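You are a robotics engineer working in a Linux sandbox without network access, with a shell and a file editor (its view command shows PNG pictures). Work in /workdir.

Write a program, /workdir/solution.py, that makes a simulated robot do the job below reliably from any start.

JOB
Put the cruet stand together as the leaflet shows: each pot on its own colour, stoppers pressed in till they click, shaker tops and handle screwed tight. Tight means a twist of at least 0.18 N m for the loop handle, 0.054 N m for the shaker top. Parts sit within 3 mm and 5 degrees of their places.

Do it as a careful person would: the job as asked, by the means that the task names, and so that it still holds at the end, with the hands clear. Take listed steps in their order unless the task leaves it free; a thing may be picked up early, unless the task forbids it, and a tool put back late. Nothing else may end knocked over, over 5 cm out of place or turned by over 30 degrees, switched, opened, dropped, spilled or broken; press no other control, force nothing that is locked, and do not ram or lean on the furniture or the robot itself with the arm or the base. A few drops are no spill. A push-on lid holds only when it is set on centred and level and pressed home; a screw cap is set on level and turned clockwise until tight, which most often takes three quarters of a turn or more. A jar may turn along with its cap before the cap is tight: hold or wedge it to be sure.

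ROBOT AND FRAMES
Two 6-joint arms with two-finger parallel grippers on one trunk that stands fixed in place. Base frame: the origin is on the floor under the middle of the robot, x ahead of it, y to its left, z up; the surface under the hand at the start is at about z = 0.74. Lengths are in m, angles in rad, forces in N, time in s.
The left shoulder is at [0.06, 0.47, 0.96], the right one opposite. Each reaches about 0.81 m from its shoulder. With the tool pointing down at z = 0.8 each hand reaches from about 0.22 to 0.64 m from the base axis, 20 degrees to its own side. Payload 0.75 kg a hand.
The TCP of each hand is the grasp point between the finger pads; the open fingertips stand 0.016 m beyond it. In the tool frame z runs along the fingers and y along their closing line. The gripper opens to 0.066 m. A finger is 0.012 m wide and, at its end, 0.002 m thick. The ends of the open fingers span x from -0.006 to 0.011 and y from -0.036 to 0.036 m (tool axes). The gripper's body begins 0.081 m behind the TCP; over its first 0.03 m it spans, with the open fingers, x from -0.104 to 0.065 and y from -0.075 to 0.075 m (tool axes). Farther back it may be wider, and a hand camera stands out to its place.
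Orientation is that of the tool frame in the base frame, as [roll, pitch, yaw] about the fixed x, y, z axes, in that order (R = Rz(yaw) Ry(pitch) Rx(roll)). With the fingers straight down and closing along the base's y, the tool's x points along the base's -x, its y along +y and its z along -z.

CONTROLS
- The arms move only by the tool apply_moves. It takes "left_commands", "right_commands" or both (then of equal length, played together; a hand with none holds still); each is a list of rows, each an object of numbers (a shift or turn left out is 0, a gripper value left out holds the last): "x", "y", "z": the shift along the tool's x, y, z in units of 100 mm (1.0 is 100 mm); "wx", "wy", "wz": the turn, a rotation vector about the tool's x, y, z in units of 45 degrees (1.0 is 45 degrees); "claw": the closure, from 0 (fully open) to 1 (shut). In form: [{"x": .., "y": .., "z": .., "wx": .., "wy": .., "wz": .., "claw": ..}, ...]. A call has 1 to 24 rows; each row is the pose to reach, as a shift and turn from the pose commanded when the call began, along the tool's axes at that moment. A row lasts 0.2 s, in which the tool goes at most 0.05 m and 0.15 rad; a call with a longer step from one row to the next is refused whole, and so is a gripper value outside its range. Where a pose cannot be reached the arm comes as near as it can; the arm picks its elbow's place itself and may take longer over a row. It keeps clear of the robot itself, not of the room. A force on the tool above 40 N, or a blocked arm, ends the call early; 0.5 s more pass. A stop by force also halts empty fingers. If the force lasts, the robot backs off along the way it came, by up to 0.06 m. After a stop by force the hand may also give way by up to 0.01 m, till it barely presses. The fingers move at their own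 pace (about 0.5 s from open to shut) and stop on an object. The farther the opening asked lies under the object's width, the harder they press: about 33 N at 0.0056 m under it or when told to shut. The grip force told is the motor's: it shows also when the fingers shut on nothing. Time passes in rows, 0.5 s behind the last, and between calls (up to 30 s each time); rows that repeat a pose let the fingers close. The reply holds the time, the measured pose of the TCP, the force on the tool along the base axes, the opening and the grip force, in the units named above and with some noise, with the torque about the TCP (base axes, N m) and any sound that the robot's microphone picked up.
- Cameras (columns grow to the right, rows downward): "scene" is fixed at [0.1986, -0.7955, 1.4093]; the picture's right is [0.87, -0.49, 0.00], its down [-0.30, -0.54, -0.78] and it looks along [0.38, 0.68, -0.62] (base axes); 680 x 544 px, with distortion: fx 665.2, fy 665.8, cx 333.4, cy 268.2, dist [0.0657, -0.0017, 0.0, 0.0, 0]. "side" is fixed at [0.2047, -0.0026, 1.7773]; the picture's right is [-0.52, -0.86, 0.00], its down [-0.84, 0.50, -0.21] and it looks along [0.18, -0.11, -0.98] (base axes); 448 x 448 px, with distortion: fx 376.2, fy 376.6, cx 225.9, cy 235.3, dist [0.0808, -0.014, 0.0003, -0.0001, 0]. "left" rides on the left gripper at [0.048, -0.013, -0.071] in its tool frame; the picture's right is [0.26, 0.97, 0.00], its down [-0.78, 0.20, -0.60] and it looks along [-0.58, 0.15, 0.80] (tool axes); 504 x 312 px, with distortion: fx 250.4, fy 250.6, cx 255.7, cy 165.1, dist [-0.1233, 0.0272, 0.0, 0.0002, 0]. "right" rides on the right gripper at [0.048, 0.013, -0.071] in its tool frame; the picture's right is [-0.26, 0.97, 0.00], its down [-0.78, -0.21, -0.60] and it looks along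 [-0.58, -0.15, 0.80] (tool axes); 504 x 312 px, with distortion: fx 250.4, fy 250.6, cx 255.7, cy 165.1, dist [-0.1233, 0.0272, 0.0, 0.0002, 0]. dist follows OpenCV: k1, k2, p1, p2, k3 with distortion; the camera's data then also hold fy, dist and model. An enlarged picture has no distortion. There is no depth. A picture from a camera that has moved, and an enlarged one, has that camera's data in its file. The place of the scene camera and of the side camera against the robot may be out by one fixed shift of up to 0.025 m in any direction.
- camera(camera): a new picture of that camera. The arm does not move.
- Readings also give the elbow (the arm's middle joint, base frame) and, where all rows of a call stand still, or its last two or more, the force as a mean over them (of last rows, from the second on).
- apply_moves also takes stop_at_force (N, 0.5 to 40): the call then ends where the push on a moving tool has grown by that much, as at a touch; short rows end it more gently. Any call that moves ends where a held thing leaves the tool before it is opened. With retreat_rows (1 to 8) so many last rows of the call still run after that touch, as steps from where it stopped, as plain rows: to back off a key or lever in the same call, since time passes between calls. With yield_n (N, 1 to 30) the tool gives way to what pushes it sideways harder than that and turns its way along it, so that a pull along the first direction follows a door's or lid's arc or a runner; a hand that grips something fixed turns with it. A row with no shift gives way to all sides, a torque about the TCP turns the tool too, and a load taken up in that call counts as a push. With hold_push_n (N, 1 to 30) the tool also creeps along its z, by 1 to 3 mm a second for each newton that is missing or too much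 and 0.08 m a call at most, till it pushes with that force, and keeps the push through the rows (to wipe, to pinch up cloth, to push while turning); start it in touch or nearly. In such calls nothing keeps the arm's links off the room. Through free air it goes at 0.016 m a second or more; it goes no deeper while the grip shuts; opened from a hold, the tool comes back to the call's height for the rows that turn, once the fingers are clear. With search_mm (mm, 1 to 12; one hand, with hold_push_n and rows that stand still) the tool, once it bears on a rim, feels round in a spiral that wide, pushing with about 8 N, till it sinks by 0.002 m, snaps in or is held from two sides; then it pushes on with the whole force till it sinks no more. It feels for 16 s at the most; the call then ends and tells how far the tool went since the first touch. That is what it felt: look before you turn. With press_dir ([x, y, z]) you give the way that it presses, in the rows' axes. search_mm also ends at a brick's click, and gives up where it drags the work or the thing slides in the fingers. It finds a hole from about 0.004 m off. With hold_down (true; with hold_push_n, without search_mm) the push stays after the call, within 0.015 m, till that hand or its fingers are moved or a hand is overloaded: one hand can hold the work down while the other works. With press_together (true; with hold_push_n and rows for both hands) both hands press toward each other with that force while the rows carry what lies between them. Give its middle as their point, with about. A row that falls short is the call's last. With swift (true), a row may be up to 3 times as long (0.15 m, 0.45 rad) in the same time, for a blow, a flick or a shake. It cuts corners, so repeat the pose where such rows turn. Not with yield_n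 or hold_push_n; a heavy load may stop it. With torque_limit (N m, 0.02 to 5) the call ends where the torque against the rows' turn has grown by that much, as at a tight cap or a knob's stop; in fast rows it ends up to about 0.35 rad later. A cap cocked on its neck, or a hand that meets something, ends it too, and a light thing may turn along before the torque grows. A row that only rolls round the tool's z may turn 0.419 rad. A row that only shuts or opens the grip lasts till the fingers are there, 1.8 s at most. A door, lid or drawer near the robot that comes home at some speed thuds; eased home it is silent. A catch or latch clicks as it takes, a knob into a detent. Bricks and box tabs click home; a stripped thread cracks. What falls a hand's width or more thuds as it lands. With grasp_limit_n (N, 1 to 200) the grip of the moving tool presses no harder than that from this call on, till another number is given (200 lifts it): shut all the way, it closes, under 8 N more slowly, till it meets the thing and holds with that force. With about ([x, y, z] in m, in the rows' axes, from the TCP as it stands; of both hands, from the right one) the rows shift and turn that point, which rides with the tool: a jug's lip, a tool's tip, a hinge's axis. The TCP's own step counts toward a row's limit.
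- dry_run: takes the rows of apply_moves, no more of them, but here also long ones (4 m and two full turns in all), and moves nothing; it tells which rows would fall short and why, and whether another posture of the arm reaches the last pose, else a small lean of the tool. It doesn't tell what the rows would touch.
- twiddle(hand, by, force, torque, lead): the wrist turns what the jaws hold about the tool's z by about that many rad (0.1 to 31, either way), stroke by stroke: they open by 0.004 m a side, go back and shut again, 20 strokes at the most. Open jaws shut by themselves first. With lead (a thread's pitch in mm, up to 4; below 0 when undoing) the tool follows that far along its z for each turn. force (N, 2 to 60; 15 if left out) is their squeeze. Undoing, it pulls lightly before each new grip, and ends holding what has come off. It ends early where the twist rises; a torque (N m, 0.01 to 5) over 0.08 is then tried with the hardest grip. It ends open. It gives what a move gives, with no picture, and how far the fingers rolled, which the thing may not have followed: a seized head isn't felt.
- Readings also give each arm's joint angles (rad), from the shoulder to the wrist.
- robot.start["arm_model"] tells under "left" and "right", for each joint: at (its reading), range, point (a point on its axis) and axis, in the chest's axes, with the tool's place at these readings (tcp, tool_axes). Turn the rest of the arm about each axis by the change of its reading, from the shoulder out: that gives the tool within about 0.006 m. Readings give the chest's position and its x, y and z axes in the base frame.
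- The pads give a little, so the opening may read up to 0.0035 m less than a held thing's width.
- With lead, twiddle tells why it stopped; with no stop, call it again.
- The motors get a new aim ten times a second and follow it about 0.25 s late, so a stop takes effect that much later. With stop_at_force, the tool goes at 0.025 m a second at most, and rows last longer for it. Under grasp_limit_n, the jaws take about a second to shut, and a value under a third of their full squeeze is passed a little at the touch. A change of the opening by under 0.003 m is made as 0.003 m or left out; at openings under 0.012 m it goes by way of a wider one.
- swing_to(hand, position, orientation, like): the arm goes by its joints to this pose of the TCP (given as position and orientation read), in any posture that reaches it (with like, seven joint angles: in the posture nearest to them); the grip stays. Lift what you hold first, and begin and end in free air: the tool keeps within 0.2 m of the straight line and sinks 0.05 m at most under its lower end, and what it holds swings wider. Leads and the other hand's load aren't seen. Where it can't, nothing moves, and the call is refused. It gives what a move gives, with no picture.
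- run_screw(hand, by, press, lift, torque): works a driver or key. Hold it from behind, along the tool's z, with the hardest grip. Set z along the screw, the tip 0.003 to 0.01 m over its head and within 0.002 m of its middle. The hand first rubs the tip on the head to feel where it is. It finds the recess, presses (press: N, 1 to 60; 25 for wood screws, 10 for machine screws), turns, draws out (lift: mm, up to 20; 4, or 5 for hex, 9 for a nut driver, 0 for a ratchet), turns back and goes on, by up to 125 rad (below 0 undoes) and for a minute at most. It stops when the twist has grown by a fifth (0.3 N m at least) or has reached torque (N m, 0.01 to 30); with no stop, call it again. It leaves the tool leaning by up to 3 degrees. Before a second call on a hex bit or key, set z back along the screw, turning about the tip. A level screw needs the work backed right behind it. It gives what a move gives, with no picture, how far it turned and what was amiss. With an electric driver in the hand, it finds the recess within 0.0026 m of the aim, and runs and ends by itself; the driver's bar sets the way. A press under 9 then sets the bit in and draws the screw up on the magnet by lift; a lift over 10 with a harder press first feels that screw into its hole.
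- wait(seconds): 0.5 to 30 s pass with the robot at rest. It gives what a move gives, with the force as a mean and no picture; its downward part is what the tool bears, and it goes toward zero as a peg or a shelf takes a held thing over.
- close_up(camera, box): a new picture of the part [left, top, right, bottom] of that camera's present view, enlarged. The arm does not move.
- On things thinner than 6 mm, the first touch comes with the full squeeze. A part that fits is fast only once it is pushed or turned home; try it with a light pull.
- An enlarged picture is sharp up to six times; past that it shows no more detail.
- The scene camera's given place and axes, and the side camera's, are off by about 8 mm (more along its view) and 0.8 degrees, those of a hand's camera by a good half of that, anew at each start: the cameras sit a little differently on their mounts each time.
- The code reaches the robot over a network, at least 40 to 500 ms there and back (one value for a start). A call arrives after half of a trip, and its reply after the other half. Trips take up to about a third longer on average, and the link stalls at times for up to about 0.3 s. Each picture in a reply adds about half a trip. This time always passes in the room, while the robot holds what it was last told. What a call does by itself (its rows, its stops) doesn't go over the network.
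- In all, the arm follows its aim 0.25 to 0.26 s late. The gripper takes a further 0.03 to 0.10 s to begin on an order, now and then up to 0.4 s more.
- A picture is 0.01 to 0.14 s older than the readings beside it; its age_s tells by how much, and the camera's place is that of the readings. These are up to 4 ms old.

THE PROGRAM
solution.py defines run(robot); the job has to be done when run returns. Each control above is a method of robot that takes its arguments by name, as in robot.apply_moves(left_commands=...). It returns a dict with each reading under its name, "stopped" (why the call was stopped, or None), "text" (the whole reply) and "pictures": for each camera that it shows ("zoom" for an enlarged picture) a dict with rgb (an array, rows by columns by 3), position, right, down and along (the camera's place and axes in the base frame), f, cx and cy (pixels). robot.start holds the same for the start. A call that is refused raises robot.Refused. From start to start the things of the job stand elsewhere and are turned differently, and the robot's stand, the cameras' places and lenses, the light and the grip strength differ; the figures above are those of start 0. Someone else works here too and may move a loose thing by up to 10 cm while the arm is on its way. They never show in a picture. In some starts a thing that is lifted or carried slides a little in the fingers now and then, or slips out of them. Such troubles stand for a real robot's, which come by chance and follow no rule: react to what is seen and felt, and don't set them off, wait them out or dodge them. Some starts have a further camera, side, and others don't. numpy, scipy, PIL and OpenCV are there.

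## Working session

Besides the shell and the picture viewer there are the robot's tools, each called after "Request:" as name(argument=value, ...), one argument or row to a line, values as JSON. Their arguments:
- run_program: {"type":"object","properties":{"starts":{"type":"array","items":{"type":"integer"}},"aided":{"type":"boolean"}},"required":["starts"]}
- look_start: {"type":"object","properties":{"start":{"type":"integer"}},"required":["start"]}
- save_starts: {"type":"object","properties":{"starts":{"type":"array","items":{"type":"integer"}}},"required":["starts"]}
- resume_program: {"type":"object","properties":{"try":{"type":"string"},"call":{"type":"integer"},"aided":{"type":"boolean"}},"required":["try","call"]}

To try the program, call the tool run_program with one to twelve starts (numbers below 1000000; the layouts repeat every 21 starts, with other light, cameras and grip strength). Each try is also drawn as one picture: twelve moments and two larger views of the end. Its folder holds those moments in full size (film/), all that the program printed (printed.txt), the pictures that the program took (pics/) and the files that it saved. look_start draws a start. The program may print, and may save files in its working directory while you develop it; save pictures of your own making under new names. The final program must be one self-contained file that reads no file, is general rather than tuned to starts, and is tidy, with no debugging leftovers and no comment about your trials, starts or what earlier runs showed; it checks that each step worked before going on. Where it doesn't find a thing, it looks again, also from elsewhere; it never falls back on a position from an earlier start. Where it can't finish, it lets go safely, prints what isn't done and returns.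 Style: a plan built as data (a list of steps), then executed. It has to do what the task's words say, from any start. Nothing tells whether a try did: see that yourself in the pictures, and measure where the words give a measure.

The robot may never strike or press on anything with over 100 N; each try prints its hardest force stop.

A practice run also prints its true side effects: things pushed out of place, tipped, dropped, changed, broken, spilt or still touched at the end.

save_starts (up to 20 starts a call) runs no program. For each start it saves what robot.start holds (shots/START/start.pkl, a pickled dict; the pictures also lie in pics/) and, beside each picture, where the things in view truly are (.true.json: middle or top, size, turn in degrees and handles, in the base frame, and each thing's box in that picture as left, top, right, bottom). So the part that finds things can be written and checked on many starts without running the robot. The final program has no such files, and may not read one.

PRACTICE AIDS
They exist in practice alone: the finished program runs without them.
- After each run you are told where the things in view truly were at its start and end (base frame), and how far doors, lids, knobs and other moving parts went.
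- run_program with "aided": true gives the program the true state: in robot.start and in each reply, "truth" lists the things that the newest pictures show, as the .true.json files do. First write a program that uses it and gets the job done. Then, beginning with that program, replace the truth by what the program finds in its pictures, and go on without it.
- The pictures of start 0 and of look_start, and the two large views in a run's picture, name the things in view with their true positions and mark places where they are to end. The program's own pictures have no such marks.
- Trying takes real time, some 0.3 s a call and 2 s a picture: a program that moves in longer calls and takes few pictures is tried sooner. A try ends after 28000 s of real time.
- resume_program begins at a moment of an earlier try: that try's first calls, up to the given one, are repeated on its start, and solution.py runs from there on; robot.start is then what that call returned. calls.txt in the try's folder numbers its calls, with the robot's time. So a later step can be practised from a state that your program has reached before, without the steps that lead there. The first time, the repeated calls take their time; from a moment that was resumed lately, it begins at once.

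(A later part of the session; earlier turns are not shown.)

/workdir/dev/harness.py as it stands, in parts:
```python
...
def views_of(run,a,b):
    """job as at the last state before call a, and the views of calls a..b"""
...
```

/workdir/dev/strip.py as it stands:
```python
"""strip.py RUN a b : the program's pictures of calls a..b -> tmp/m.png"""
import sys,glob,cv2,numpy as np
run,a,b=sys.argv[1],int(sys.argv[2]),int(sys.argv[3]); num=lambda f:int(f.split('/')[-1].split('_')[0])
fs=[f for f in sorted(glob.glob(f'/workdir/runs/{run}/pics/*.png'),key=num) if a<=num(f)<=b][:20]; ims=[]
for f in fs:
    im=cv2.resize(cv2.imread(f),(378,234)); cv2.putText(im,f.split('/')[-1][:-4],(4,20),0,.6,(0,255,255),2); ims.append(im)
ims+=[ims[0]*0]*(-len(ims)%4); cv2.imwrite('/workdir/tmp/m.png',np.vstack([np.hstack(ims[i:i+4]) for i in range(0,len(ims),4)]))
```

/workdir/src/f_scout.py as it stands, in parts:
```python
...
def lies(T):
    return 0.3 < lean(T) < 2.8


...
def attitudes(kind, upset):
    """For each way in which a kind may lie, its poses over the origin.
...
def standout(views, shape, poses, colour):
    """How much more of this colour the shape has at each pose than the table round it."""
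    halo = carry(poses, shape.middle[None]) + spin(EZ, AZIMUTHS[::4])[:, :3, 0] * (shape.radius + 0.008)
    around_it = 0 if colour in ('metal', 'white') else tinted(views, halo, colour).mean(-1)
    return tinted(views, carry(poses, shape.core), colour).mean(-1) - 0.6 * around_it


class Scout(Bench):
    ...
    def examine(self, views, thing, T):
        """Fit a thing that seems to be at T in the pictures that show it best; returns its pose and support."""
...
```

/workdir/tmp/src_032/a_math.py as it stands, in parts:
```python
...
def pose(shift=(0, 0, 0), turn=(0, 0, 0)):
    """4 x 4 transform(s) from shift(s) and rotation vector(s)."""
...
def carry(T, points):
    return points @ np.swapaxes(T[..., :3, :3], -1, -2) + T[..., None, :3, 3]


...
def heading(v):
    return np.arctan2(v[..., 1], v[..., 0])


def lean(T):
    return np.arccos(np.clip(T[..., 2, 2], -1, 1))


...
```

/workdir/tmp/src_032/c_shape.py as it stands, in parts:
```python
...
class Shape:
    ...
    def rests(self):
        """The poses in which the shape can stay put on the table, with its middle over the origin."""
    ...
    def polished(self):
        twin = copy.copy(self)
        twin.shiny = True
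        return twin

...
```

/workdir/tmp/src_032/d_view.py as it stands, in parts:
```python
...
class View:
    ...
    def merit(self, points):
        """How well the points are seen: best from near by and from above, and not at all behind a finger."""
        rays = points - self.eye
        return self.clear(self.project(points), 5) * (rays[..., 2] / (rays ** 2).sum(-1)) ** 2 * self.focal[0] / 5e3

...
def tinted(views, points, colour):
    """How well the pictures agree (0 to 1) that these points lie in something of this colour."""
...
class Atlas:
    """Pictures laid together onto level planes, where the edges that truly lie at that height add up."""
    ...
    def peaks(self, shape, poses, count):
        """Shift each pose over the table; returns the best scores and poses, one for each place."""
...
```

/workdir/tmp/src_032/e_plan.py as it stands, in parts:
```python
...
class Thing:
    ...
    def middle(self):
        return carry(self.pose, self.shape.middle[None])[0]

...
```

```bash
cd /workdir && awk '{k=substr($1,2)+0} k>=166' runs/037_start32/log.txt | sed -e 's/  */ /g' | cut -c1-130; python3 dev/strip.py 037_start32 172 400; grep -A3 "found vinegar cruet" runs/037_start35/log.txt runs/037_start41/log.txt | grep plan; awk '{k=substr($1,2)+0} k>=520 && k<=612' runs/037_start24/log.txt | sed -e 's/  */ /g' | cut -c1-150
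```

```text
[167 298] take collar left miss [ 0.36 -0.76 1.66] gap 18.3 of 36 at [ 1.38 -1.17 6.86] tilt 20 q [ 7. 26. 120. -1. 54. -1.] [ 0.4
[169 303] HEARD thud
[169 303] DROP collar row 8 [396.41 472.91 882.48] 6
[170 304] TROUBLE Lost('the collar is not where it was expected') 
[174 308] search 0 missing ['collar'] doubtful []
[185 321] found collar 0.32 [264.91 331.13 750.1 ] 91
[185 321] search 1 missing [] doubtful [('collar', np.float64(0.32), True)]
[192 335] found collar 0.48 [196.56 253.87 755.66] 72
[192 335] search 2 missing [] doubtful []
[192 335] plan collar direct inf pick 10.3 put 0.1
[192 335] staged 21.9 [0.35 0.1 0.75]
[196 368] far 0.12 after 0.13
[196 368] measure collar sup 0.13 share 1.00 [ 0.31 -8.64 0.14] [-0.81 0.1 0.23]
[196 368] TROUBLE Lost('the collar is not where it was expected') 
[200 373] search 0 missing ['collar'] doubtful []
[211 389] found collar 0.28 [209.03 282.63 749.82] 91
[211 389] search 1 missing [] doubtful [('collar', np.float64(0.28), True)]
[217 402] found collar 0.35 [191.04 338.02 757.47] 17
[217 402] search 2 missing [] doubtful [('collar', np.float64(0.35), True)]
[223 434] found collar 0.30 [299.31 -75.39 755.98] 15
[223 434] search 3 missing [] doubtful [('collar', np.float64(0.3), True)]
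[233 485] found collar 0.30 [ 273.12 -120.55 757.63] 153
[233 485] search 4 missing [] doubtful [('collar', np.float64(0.3), True)]
[239 514] search 5 missing ['collar'] doubtful []
[249 551] search 6 missing ['collar'] doubtful []
[259 592] found collar 0.47 [234.56 530.21 749.97] 90
[259 592] plan collar direct inf pick 0.6 put 0.1
[259 592] staged 14.7 [0.35 0.1 0.75]
[264 632] far 0.29 after 0.31
[264 632] measure collar sup 0.31 share 1.00 [ 8.73 -1.37 -0.01] [-0.1 4.22 -0. ]
[264 632] TROUBLE Lost('the collar is not where it was expected') 
[268 636] search 0 missing ['collar'] doubtful []
[279 648] search 1 missing ['collar'] doubtful []
[289 662] found collar 0.40 [484.88 433.06 753.57] 68
[289 662] search 2 missing [] doubtful [('collar', np.float64(0.4), True)]
[296 708] found collar 0.37 [496.25 668.77 756.44] 138
[296 708] search 3 missing [] doubtful [('collar', np.float64(0.37), True)]
[303 751] found collar 0.35 [609.84 500.18 756.94] 38
[303 751] search 4 missing [] doubtful [('collar', np.float64(0.35), True)]
[309 789] found collar 0.30 [564.39 492.17 758.68] 124
[309 789] search 5 missing [] doubtful [('collar', np.float64(0.3), True)]
[315 827] found collar 0.29 [613.45 529.03 759.85] 22
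[315 827] search 6 missing [] doubtful [('collar', np.float64(0.29), True)]
[321 868] found collar 0.28 [235.09 402.12 753.86] 104
[321 868] plan collar direct inf pick 0.8 put 0.1
[321 868] staged 9.2 [0.35 0.1 0.75]
[325 905] far 0.31 after 0.27
[325 905] measure collar sup 0.27 share 1.00 [-5.05 -1.41 1.07] [0.84 1.14 0.2 ]
[325 905] TROUBLE Lost('the collar is not where it was expected') 
[325 905] FAILED ('fit', 'collar') the collar is not where it was expected
runs/037_start35/log.txt-[499 770] plan vinegar cruet direct inf pick inf put 0.1
runs/037_start41/log.txt-[495 706] plan vinegar cruet direct inf pick inf put 0.1
[520 864] push 3 [-1.44 -0.65 -0.68] [-0.4 -1.1 -0.3]
[520 864] at [-0.82 -0.82 -8.69] [-0.4 -1.1 -0.3]
[523 868] down [0.48 3.6 2.26] [-0.1 0. 3.4]
[529 874] measure vinegar cruet sup 0.84 share 0.86 [-0.05 -0.32 0.77] [-0.38 0.19 3.53]
[529 874] sits vinegar cruet [ 0.33 -0.45 0.77] 0.4
[529 874] == fit sauce cruet
[529 874] plan sauce cruet direct 0.1 pick 0.0 put 0.0
[533 883] measure sauce cruet sup 0.78 share 1.00 [0.95 0.55 0.62] [-0.23 -0.28 -0.28]
[535 885] review salt shaker 0.75/0.9 lid 0.07/1.0
[535 885] TROUBLE Lost('the lid is not where it was expected') 
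[539 890] search 0 missing ['lid'] doubtful []
[550 904] search 1 missing ['lid'] doubtful []
[560 919] search 2 missing ['lid'] doubtful []
[570 958] search 3 missing ['lid'] doubtful []
[582 1009] found lid 0.57 [694.11 -25.04 751.39] 127
[582 1009] search 4 missing [] doubtful []
[582 1009] plan sauce cruet direct 0.2 pick 0.1 put 0.0
[587 1037] measure sauce cruet sup 0.83 share 1.00 [-0.6 -0.05 0.79] [-0.14 -0.39 0.16]
[589 1039] review base 0.56/0.5 salt shaker 0.78/1.0 first top 0.62/0.6
[594 1045] take sauce cruet right miss [ 0.57 -0.23 3.66] gap 24.8 of 38 at [1.49 1.16 5.54] tilt 0 q [ 32. 21. 104. -1. 54. -88.] [ 0.6 -0.5 4.3]
[596 1048] TROUBLE Lost('the sauce cruet is not where it was expected') 
[600 1053] search 0 missing ['sauce cruet'] doubtful []
[611 1067] found sauce cruet 0.59 [ 408.64 -257.46 794.27] 1
[611 1067] search 1 missing [] doubtful []
[611 1067] plan sauce cruet direct 0.2 pick 0.1 put 0.0
```

View /workdir/tmp/m.png

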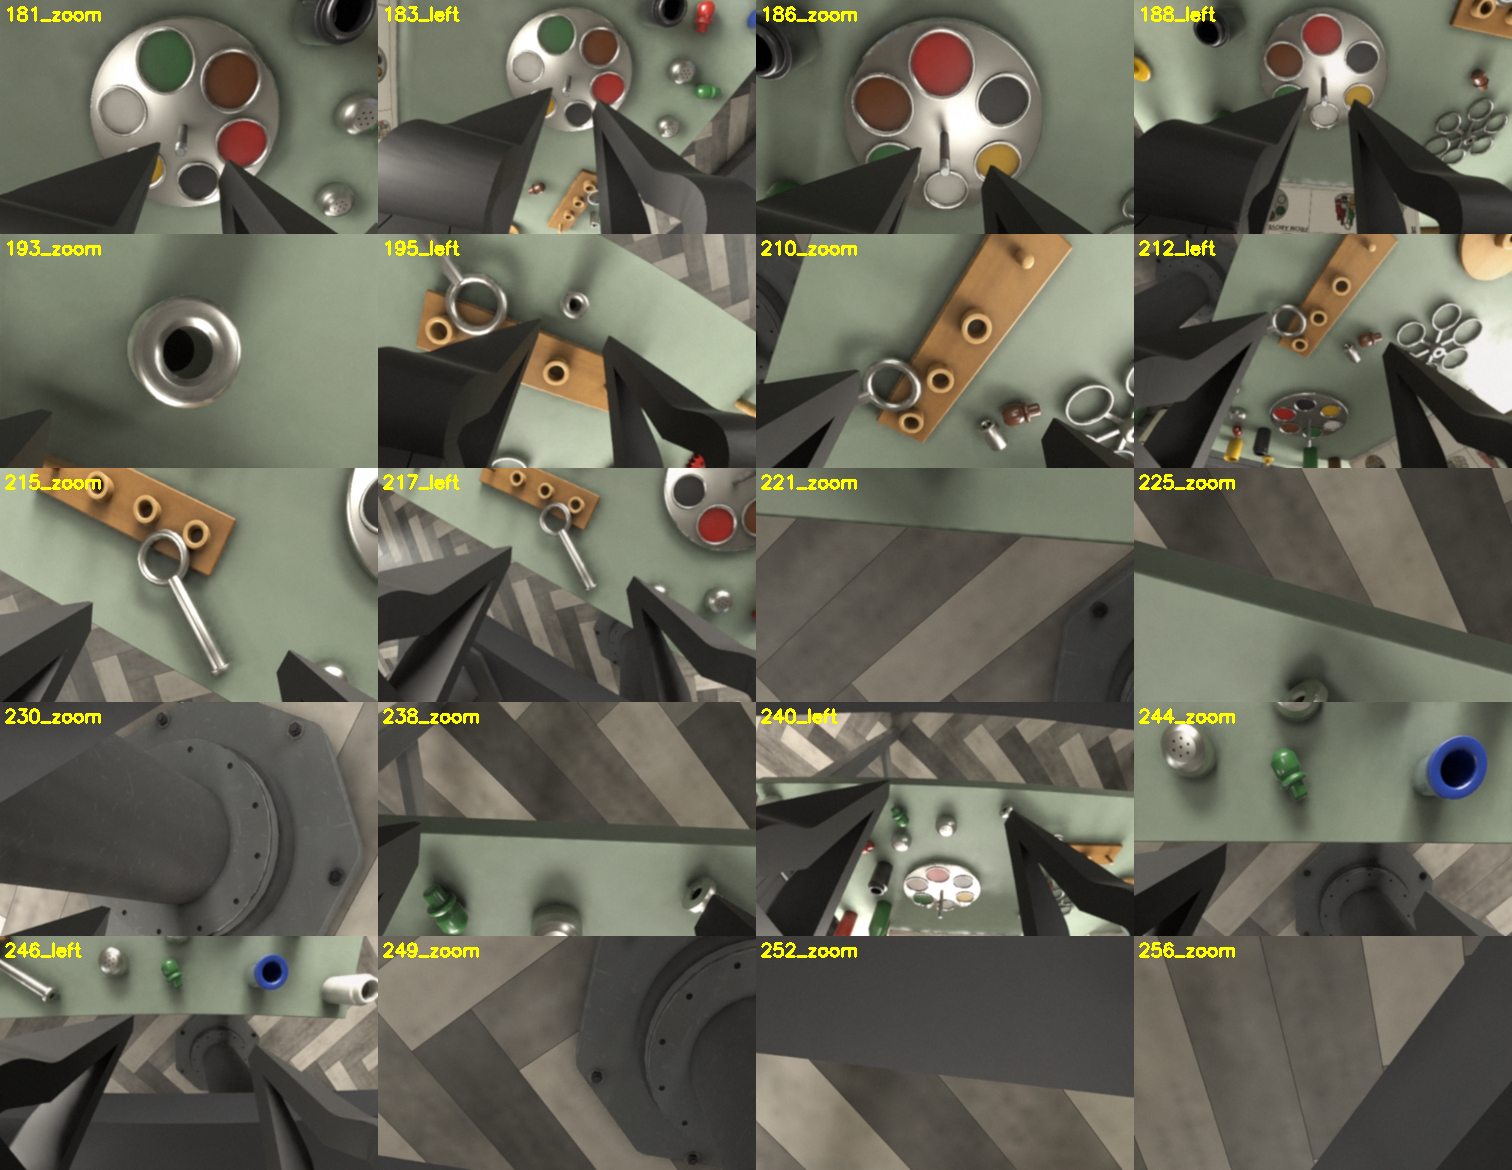

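```bash
cd /workdir && cat src/d_view.py
```

```text
from c_shape import *


# -------------------------------------------------------------------- vision

class View:
    """A hand camera's picture, with the joint readings and finger gap it was taken at."""

    def __init__(self, picture, arm, reading=None):
        self.arm, self.gap = arm, arm.gap + 1.5 * MM * bool(arm.load)
        self.rgb = picture['rgb']
        self.number = getattr(arm.robot, 'n', 0)  # dev
        self.size = np.array(self.rgb.shape[1::-1])
        self.focal = np.array([picture['f'], picture.get('fy', picture['f'])])
        self.centre = np.array([picture['cx'], picture['cy']])
        self.bend = np.array(picture.get('dist', (0, 0))[:2])
        told = camera_frame(picture) @ np.linalg.inv(arm.told_mount)
        self.reading = refine(SHOULDER[arm.side], arm.reading, told) if reading is None else reading
        self.refresh()

    def refresh(self):
        self.tool = self.arm.place(self.reading + self.arm.offset)
        self.frame = self.tool @ self.arm.mount
        self.eye = self.frame[:3, 3]
        self.veil = self.finger_depths()
        return self

    def finger_depths(self):
        """For each 4 x 4 block of pixels, how far off the finger is that shows there; infinite where none does."""
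        pixels = np.dstack(np.meshgrid(*(np.arange(2, n + 3, 4) for n in self.size)))
        flat = straight = (pixels - self.centre) / self.focal
        for _ in range(4):
            r2 = (straight ** 2).sum(-1, keepdims=True)
            straight = flat / (1 + self.bend[0] * r2 + self.bend[1] * r2 ** 2)
        mount, depths = self.arm.mount, np.full(flat.shape[:2], np.inf)
        rays = unit(np.dstack([straight, np.ones(depths.shape)])).reshape(-1, 3) @ mount[:3, :3].T
        for mirror in ((1, 1, 1), (1, -1, 1)):
            for faces in FINGER_FACES:
                ahead = 0.3 * MM - faces @ np.append((mount[:3, 3] - self.arm.pads) * mirror - self.gap / 2 * EY, 1)
                pace = (faces[:, :3] * mirror / ahead[:, None]).astype(np.float32) @ rays.T.astype(np.float32)
                enter, leave = pace[ahead < 0].min(0, initial=9e9), pace[ahead > 0].max(0, initial=0)
                hits = np.where(enter > leave, 1 / np.maximum(enter, 1e-9), np.inf)
                depths = np.minimum(depths, hits.reshape(depths.shape))
        return ndimage.minimum_filter(depths, 3)

    def project(self, points):
        q = (points - self.eye) @ self.frame[:3, :3]
        flat = q[..., :2] / np.maximum(q[..., 2:], 0.2 * np.abs(q[..., :2]).sum(-1, keepdims=True) + 1e-6)
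        r2 = np.minimum((flat ** 2).sum(-1, keepdims=True), 2)
        return flat * (1 + self.bend[0] * r2 + self.bend[1] * r2 ** 2) * self.focal + self.centre

    def pixel(self, point):
        """The length that a pixel spans at this point."""
        return max((point - self.eye) @ self.frame[:3, 2], 0.02) / self.focal[0]

    def clear(self, uv, border=3, depth=np.inf):
        """Which pixels lie in the picture, with no finger nearer than depth."""
        cell = np.clip(uv, 0, self.size - 1).astype(int) // 4
        inside = ((uv >= border) & (uv < self.size - 1 - border)).all(-1)
        return inside & (self.veil[cell[..., 1], cell[..., 0]] >= depth)

    def shows(self, points):
        return self.clear(self.project(points), depth=np.linalg.norm(points - self.eye, axis=-1))

    @functools.lru_cache(40)
    def tones(self, shiny):
        """The picture with colour stressed over brightness; for polished metal, hardly anything but colour."""
        if shiny:
            mix = np.array([(-260, 350, -90), (-50, -50, 100), (3, 3, 3)], np.float32)
            return cv2.transform(np.log(cv2.GaussianBlur(self.rgb.astype(np.float32), (0, 0), 0.6) + 20), mix)
        return cv2.transform(self.rgb.astype(np.float32), 2 * np.eye(3) - 1.4 / 3)

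    def tints(self):
        """A blurred picture of red over green, blue over green, and brightness, as logarithms."""
        soft = np.log(cv2.GaussianBlur(self.rgb.astype(np.float32), (0, 0), self.focal[0] / 160) + 12)
        red, green, blue = cv2.split(soft)
        coarse = green[::4, ::4]
        usual = np.median(coarse[np.isinf(self.veil[:coarse.shape[0], :coarse.shape[1]])])
        return np.dstack([red - green, blue - green, green - usual])

    def merit(self, points):
        """How well the points are seen: best from near by and from above, and not at all behind a finger."""
        rays = points - self.eye
        return self.clear(self.project(points), 5) * (rays[..., 2] / (rays ** 2).sum(-1)) ** 2 * self.focal[0] / 5e3

    def unhidden(self, points, others):
        free = np.ones(len(points), bool)
        for shape, T in others:
            rays, middle = unit(points - self.eye), carry(T, shape.middle[None])[0] - self.eye
            near = np.flatnonzero(free & (middle @ middle - (rays @ middle) ** 2 < shape.radius ** 2))
            if len(near):
                back = np.linalg.inv(T)
                free[near] = ~shape.hides(carry(back, self.eye[None])[0], carry(back, points[near]))
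        return free

    def outline(self, shape, T, others=()):
        points, tangents = shape.outline((self.eye - T[:3, 3]) @ T[:3, :3], T[2, :3])
        free = self.unhidden(carry(T, points), others)
        return points[free], tangents[free]

    def trace(self, T, points, tangents):
        """Pixels and edge normals of an outline."""
        uv = self.project(carry(T, points))
        return uv, unit(self.project(carry(T, points + 0.1 * MM * tangents)) - uv)[:, ::-1] * (1, -1)

    def motion(self, T, points):
        """How the points' pixels move with the six freedoms of T."""
        moved = carry(T @ nudge(np.eye(6) * 1e-5), points)
        return np.moveaxis(self.project(moved) - self.project(carry(T, points)), 0, -1) / 1e-5


def sample(image, uv):
    return cv2.remap(image, uv.astype(np.float32), None, cv2.INTER_LINEAR, borderMode=cv2.BORDER_REPLICATE)


def edge_field(image):
    """Each pixel's edge direction as a doubled angle, of length near 1 on a clear edge."""
    smooth = cv2.GaussianBlur(image.astype(np.float32), (0, 0), 0.8)
    gx, gy = cv2.Sobel(smooth, -1, 1, 0, scale=1 / 8), cv2.Sobel(smooth, -1, 0, 1, scale=1 / 8)
    xx, yy, xy = (cv2.transform(a * b, np.ones((1, 3))) for a, b in ((gx, gx), (gy, gy), (gx, gy)))
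    return np.dstack([xx - yy, 2 * xy]) / (xx + yy + 40)[..., None]


def slide(view, shape, poses, doubt, reach, others=()):
    """Shift each pose's outline over the picture by up to reach; returns (score, pose), best first."""
    nearest, traces = np.linalg.norm(carry(poses[0], shape.skin) - view.eye, axis=1).min(), []
    for T in poses:
        points, tangents = view.outline(shape, T, others)
        use = view.shows(carry(T, points)) if nearest < 0.11 else np.ones(len(points), bool)
        if use.sum() >= 12:
            traces.append((T, points[use].mean(0), len(points), *view.trace(T, points[use], tangents[use])))
    if not traces:
        return []
    pixel = view.pixel(carry(traces[0][0], traces[0][1][None])[0])
    scale = min(1, pixel / max(0.5 * MM, min(shape.radius, nearest / 2) / 60))
    shift, every = int(reach / pixel * scale) + 1, np.vstack([trace[3] for trace in traces])
    low, high = np.clip([every.min(0), every.max(0)], -0.3 * view.size, 1.3 * view.size)
    size = ((high - low) * scale).astype(int) + 2
    grid = np.dstack(np.meshgrid(*(np.arange(-shift, n + shift) / scale for n in size))) + low
    patch = sample(cv2.GaussianBlur(view.tones(shape.shiny), (0, 0), 0.45 / scale), grid)
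    clear = view.clear(grid, depth=nearest).astype(np.float32)
    field = cv2.GaussianBlur(edge_field(patch) * clear[..., None], (0, 0), 0.8)
    found = []
    for T, anchor, whole, uv, normal in traces:
        col, row = np.clip(np.round((uv - low) * scale).astype(int), 0, size - 1).T
        stencil, angle = np.zeros((*size[::-1], 3), np.float32), 2 * heading(normal)
        np.add.at(stencil, (row, col), np.stack([np.cos(angle), np.sin(angle), 1 + 0 * angle], 1))
        shown = cv2.matchTemplate(clear, stencil[..., 2].copy(), cv2.TM_CCORR)
        score = cv2.matchTemplate(field, stencil[..., :2].copy(), cv2.TM_CCORR) / (0.7 * shown + 0.3 * whole)
        _, best, _, where = cv2.minMaxLoc(score)
        point, lever = carry(T, anchor[None]), T[:3, :3] @ np.hstack([np.eye(3), np.cross(np.eye(3), anchor).T])
        J = (view.project(point + 1e-5 * np.eye(3)) - view.project(point)).T / 1e-5
        play = lever @ doubt @ lever.T
        lift = play @ J.T @ np.linalg.inv(J @ play @ J.T + 1e-3 * np.eye(2))
        want = view.project(point)[0] + (np.array(where) - shift) / scale
        for _ in range(3):
            T = pose(lift @ (want - view.project(carry(T, anchor[None]))[0])) @ T
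        found.append((best, T))
    return sorted(found, key=lambda entry: -entry[0])


def nearest_edges(image, uv, normal, reach, blur):
    """Distance along each normal to the most likely edge, and how clear that edge is (0 to 1)."""
    pace = blur / 2
    t = np.arange(-int(reach / pace) - 6, int(reach / pace) + 7) * pace
    tangent = normal[:, ::-1] * (1, -1)
    across = uv[:, None] + normal[:, None] * t[:, None]
    left, middle, right = (sample(image, across + tangent[:, None] * k * blur) for k in (-1.5, 0, 1.5))
    slope = ndimage.gaussian_filter1d((left + middle + right) / 3, 1.6, axis=1, order=1) * 2
    askew = np.linalg.norm(ndimage.gaussian_filter1d(right - left, 1.6, axis=1), axis=2) / 3
    strength = np.linalg.norm(slope, axis=2)
    inner = strength[:, 1:-1]
    peak = (inner > strength[:, :-2]) & (inner >= strength[:, 2:]) & (np.abs(t[1:-1]) <= reach)
    clarity = inner ** 2 / (inner ** 2 + 2 * askew[:, 1:-1] ** 2 + 12)
    merit = peak * clarity * inner ** 0.4 * np.exp(-(t[1:-1] / reach) ** 2)
    rows, best = np.arange(len(uv)), merit.argmax(1)
    a, b, c = (strength[rows, best + k] for k in range(3))
    offset = t[best + 1] + pace * np.clip(0.5 * (a - c) / np.minimum(a - 2 * b + c, -1e-6), -0.5, 0.5)
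    return offset, (peak * clarity)[rows, best]


class Fit:
    """A shape's pose drawn onto the edges of a picture, held near a prior with the given covariance.

    share is the part of the outline that is in view, and support the part of that which lies on clear edges."""

    def __init__(self, view, shape, T, doubt, others=(), prior=None, reach=2.5 * MM):
        prior, image, firmness = T if prior is None else prior, view.tones(shape.shiny), np.linalg.inv(doubt)
        pixel = view.pixel(carry(T, shape.middle[None])[0])
        blur, finest = max(1, 0.22 * MM / pixel), max(2.2, 0.55 * MM / pixel)
        self.view, self.pose, self.support, self.share, self.length = view, T, 0, 0, 0
        self.weight, self.pull = np.zeros((6, 6)), np.zeros(6)
        for turn, span in enumerate(np.geomspace(max(reach / pixel, finest), finest, 6)):
            if turn % 3 == 0:
                points, tangents = view.outline(shape, T)
                free = view.unhidden(carry(T, points), others)
            uv, normal = view.trace(T, points, tangents)
            use = free & view.shows(carry(T, points))
            if use.sum() < 12:
                return
            offset, clarity = nearest_edges(image, uv[use], normal[use], span, blur)
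            J = np.einsum('nij,ni->nj', view.motion(T, points[use]), normal[use])
            noise = (span / 3) ** 2 * max(1, use.sum() / 40)
            change, drift = np.zeros(6), gap_between(prior, T)
            for _ in range(4):
                weight = clarity / (1 + ((offset - J @ change) / (0.45 * span)) ** 2) ** 2 / noise
                normal_matrix, pull = J.T * weight @ J, J.T * weight @ offset
                change = np.linalg.solve(normal_matrix + firmness, pull - firmness @ drift)
            T = T @ nudge(change)
        self.pose, self.weight, self.pull = T, normal_matrix, pull - normal_matrix @ change
        self.share, self.length = use.mean(), use.sum()
        self.support = np.mean(clarity * np.exp(-((offset - J @ change) / (0.7 * finest)) ** 2))
        self.detail = points[use], uv[use], normal[use], offset - J @ change, weight * noise, J  # dev


def triangulate(views, shape, T, doubt, others, reaches=(4 * MM, 2 * MM)):
    """The pose that suits several pictures at once, and how well their edges support it."""
    prior = T
    for reach in reaches:
        firmness = np.linalg.inv(doubt)
        pull = firmness @ gap_between(T, prior)
        for fit in [Fit(view, shape, T, doubt, others, prior, reach) for view in views]:
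            soften = np.linalg.inv(np.eye(6) + fit.weight * np.repeat([0.6 * MM, 0.4 * DEG], 3) ** 2)
            firmness = firmness + soften @ fit.weight
            pull = pull + soften @ (fit.weight @ gap_between(T, fit.pose) + fit.pull)
        T = T @ nudge(np.linalg.solve(firmness, pull))
    play = np.diag(np.repeat([0.5 * MM, 0.3 * DEG], 3) ** 2)
    checks = [Fit(view, shape, T, play, others, reach=MM) for view in views]
    shown = sum(fit.share for fit in checks)
    return T, sum(fit.support * fit.share for fit in checks) / (shown + 0.2)


# Red over green, blue over green, and brightness against the table, as logarithms.
TINTS = {'green': (-0.32, -0.36, -0.25), 'brown': (0.31, -0.22, -0.6), 'red': (0.8, -0.1, -0.75),
         'yellow': (0.2, -0.78, -0.15), 'blue': (-0.13, 0.44, -0.9), 'white': (0.02, -0.05, 0.1),
         'black': (0.01, -0.05, -0.9), 'metal': (0.01, -0.06, 0), 'wood': (0.28, -0.42, -0.1)}


def tinted(views, points, colour):
    """How well the pictures agree (0 to 1) that these points lie in something of this colour."""
    usual = np.array(TINTS[colour])
    firmness = np.linalg.inv(np.diag([0.07, 0.08, 0.3]) ** 2 + np.outer(usual, usual) * 0.3 ** 2)
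    total, weight = 0, 0.02
    for view in views:
        off = sample(view.tints, view.project(points).reshape(1, -1, 2)).reshape(points.shape) - usual
        merit = view.merit(points)
        total, weight = total + merit * np.exp(-(off @ firmness * off).sum(-1) / 8), weight + merit
    return total / weight


class Atlas:
    """Pictures laid together onto level planes, where the edges that truly lie at that height add up."""

    def __init__(self, views, cell=2 * MM):
        self.views, self.cell, self.layers = views, cell, {}
        coarse = [np.arange(low, high, 8 * cell) for low, high in ((0.17, 0.84), (-0.66, 0.72))]
        self.grid = np.stack(np.meshgrid(*coarse, TABLE, indexing='ij'), -1)[:, :, 0]
        self.corner = self.grid[0, 0] - (3.5 * cell, 3.5 * cell, 0)

    def layer(self, height):
        if height not in self.layers:
            total = np.zeros((8 * self.grid.shape[0], 8 * self.grid.shape[1], 3), np.float32)
            for view in self.views:
                points = self.grid + height * EZ
                merit = view.merit(points).astype(np.float32)
                if merit.max() > 0.03:
                    part = ndimage.find_objects(ndimage.binary_dilation(merit > 0.03).astype(int))[0]
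                    uv, merit = (cv2.resize(a[part], None, fx=8, fy=8) for a in (view.project(points), merit))
                    blur = 0.4 * self.cell / view.pixel(points[part].mean((0, 1)))
                    field = edge_field(sample(cv2.GaussianBlur(view.tones(False), (0, 0), blur), uv))
                    weight = (merit * view.clear(uv, 4))[..., None]
                    total[tuple(slice(8 * s.start, 8 * s.stop) for s in part)] += np.dstack([field * weight, weight])
            self.layers[height] = cv2.GaussianBlur(total[..., :2] / (total[..., 2:] + 0.15), (0, 0), 0.7)
        return self.layers[height]

    def peaks(self, shape, poses, count):
        """Shift each pose over the table; returns the best scores and poses, one for each place."""
        size, best, which = int(shape.radius / self.cell) + 2, -1, 0
        for index, T in enumerate(poses):
            points, tangents = shape.outline((10 * EZ - T[:3, 3]) @ T[:3, :3], T[2, :3])
            points, angle = carry(T, points), -2 * heading(tangents @ T[:3, :3].T)
            cells, score = np.round(points[:, :2] / self.cell).astype(int) + size, 0
            steps = np.round(4 * np.log(points[:, 2].clip(6 * MM) + 0.012))
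            for step in np.unique(steps):
                own, stencil = steps == step, np.zeros((2 * size + 1, 2 * size + 1, 2), np.float32)
                np.add.at(stencil, tuple(cells[own].T), np.stack([np.cos(angle[own]), np.sin(angle[own])], 1))
                if own.mean() > 0.08:
                    field = self.layer(round(points[own, 2].mean() / 0.004) * 0.004)
                    field = cv2.copyMakeBorder(field, *[size] * 4, cv2.BORDER_CONSTANT)
                    score = score + cv2.matchTemplate(field, stencil, cv2.TM_CCORR) / len(points)
            best, which = np.maximum(best, score), np.where(score > best, index, which)
        cells = np.argwhere(best == cv2.dilate(best, np.ones((9, 9))))
        cells = cells[np.argsort(-best[tuple(cells.T)])[:count]]
        shifts = self.corner + np.pad(cells * self.cell, ((0, 0), (0, 1)))
        return best[tuple(cells.T)], pose(shifts) @ np.array(poses)[which[tuple(cells.T)]]


# --------------------------------------------------------------- calibration

class Spot:
    """Where a thing lies, for as long as it is not moved."""

    def __init__(self, T, spread):
        self.pose, self.prior, self.spread = T, T, np.array(spread, float)


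class Rig:
    """Joint offsets, camera mounts and all spots, solved together from every fit so far."""

    def __init__(self, arms):
        self.arms, self.sights, self.misfit = arms, [], None
        # Errors that turn the hand leave the TCP nearly in place, so some of them go together.
        ties = np.eye(15)
        ties[0, 3], ties[6, [1, 2, 4]], ties[7, 3], ties[8, [1, 2]] = 0.315, (-0.18, -0.35, -0.2), 0.04, -0.26
        spread = np.r_[np.array([0.15, 0.3, 0.4, 3.5, 2.5, 3.5]) * DEG, np.array([1.3, 1.7, 1.4, 4, 4, 7]) * MM,
                       [0.35 * DEG] * 3]
        self.prior = np.kron(np.eye(2), ties.T / spread ** 2 @ ties)

    def add(self, spot, fit):
        view = fit.view
        floor = np.repeat([0.15 * MM + 0.0006 * np.linalg.norm(fit.pose[:3, 3] - view.eye), 0.15 * DEG], 3)
        soften = np.linalg.inv(np.eye(6) + fit.weight * floor ** 2)
        weight = soften @ fit.weight
        shift = np.linalg.solve(fit.weight + np.diag(np.repeat([0.02, 0.3], 3) ** -2.), fit.pull)
        self.sights.append((spot, view.arm.side, view.reading, np.linalg.inv(view.frame) @ fit.pose, weight, shift))

    def solve(self, rounds=2):
        spots = list({id(sight[0]): sight[0] for sight in self.sights}.values())
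        index = np.array([spots.index(sight[0]) for sight in self.sights])
        sides, readings, seen, weights, shifts = (np.array([sight[k] for sight in self.sights]) for k in range(1, 6))
        poses, priors = np.array([s.pose for s in spots]), np.array([s.prior for s in spots])
        firmness = np.array([s.spread for s in spots]) ** -2.
        for _ in range(rounds):
            J, miss = np.zeros((len(index), 6, 30)), np.zeros((len(index), 6))
            for k, arm in enumerate(self.arms):
                own = np.flatnonzero(sides == arm.side)
                if len(own):
                    tool, axes, points = forward(arm.shoulder, readings[own] + arm.offset)
                    camera, T = tool @ arm.mount, poses[index[own]]
                    lens = np.swapaxes(camera[:, :3, :3], 1, 2)
                    turn = np.concatenate([axes, 0 * lens, 0 * lens, lens], 1)
                    pivot = np.concatenate([points, np.repeat(camera[:, None, :3, 3], 9, 1)], 1)
                    move = np.cross(turn, T[:, None, :3, 3] - pivot)
                    move[:, 6:9], move[:, 9:12] = np.eye(3), lens
                    twist = np.concatenate([move @ T[:, :3, :3], turn @ T[:, :3, :3]], 2)
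                    J[own, :, 15 * k:15 * k + 15] = -np.swapaxes(twist, 1, 2)
                    miss[own] = gap_between(camera @ seen[own], T) - shifts[own]
            errors, drift = np.concatenate([arm.errors for arm in self.arms]), gap_between(priors, poses)
            trust = np.ones(len(index))
            for _ in range(5):
                W = weights * trust[:, None, None]
                WJ, Wm = W @ J, np.einsum('nij,nj->ni', W, miss)
                own, link, pull = firmness[:, :, None] * np.eye(6), np.zeros((len(spots), 6, 30)), firmness * drift
                for total, terms in ((own, W), (link, WJ), (pull, Wm)):
                    np.add.at(total, index, terms)
                own = np.linalg.inv(own)
                through = (own @ link).reshape(-1, 30)
                normal = J.reshape(-1, 30).T @ WJ.reshape(-1, 30) + self.prior - link.reshape(-1, 30).T @ through
                slope = J.reshape(-1, 30).T @ Wm.ravel() + self.prior @ errors - through.T @ pull.ravel()
                change = -np.linalg.solve(normal, slope)
                moves = -np.einsum('nij,nj->ni', own, pull + link @ change)
                left = miss + J @ change + moves[index]
                self.misfit = np.einsum('ni,nij,nj->n', left, weights, left)
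                trust = 1 / (1 + self.misfit / 10)
            poses = poses @ nudge(moves)
            for arm, part in zip(self.arms, change.reshape(2, -1)):
                arm.errors += part
        for spot, T in zip(spots, poses):
            spot.pose = T
```

```bash
cd /workdir && cat > tmp/t51.py <<'E'
import sys; sys.path[:0]=['/workdir/dev']
from harness import *
j,views=views_of('037_start32',174,325)
c=j.things['collar']; c.pose=None; sh=c.shape
for v in views: 
    m=v.merit(np.array([[.483,.435,.75]]))[0]
    if m>.05: print(v.number,'%.2f'%m,end=' | ')
print()
rest=[r for r in sh.rests() if lies(r)][0]
first=[v for v in views if v.number<=185]
for name,vs in (('first',first),('289',[v for v in views if 268<=v.number<=289]),('296',[v for v in views if 268<=v.number<=296])):
  for shape in (sh,sh.polished()):
    import f_scout; f_scout.seen_as=lambda t,T:shape
    T,s=j.examine(vs,c,pose((.483,.435,TABLE))@rest)
    print(name,shape.shiny,'%.2f'%s,'tint %.2f'%tinted(vs,carry(T,sh.core),'metal').mean(),carry(T,sh.middle[None])[0]*1e3,'%.0f %.0f'%(lean(T)/DEG,heading(T[:3,2])/DEG))
for poses in attitudes('collar',1):
    sc,P=Atlas(first).peaks(sh,poses,300); d=np.linalg.norm(carry(P,sh.middle[None])[:,0,:2]-(.483,.435),axis=1); k=d.argmin()
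    r=sc*standout(first,sh,P,'metal'); print('lean %.0f'%(lean(poses[0])/DEG),'rank',k,(r>r[k]).sum(),'d %.0f'%(d[k]*1e3),sc[k],sc[0])
ims=[cv2.resize(v.rgb,(504,313))[...,::-1] for v in views if v.merit(np.array([[.483,.435,.75]]))[0]>.05][:9]
ims+=[ims[0]*0]*(-len(ims)%3); cv2.imwrite('tmp/m.png',np.vstack([np.hstack(ims[i:i+3]) for i in range(0,len(ims),3)]))
E
python3 tmp/t51.py
```

```text
178 0.53 | 180 0.34 | 254 0.22 | 282 0.63 | 284 0.39 | 292 3.84 | 296 2.45 | 
first False 0.45 tint 0.83 [482.53 436.3  749.81] 89 155
first True 0.33 tint 0.77 [481.41 437.59 750.09] 89 -21
289 False 0.47 tint 0.86 [483.86 434.53 749.84] 89 -26
289 True 0.34 tint 0.84 [483.63 436.7  749.89] 89 -29
296 False 0.49 tint 0.86 [482.99 435.32 749.92] 89 156
296 True 0.29 tint 0.82 [483.81 436.68 750.05] 91 152
lean 0 rank 26 10 d 6 0.14141521 0.3649713
lean 90 rank 64 31 d 16 0.22651646 0.48681742
```

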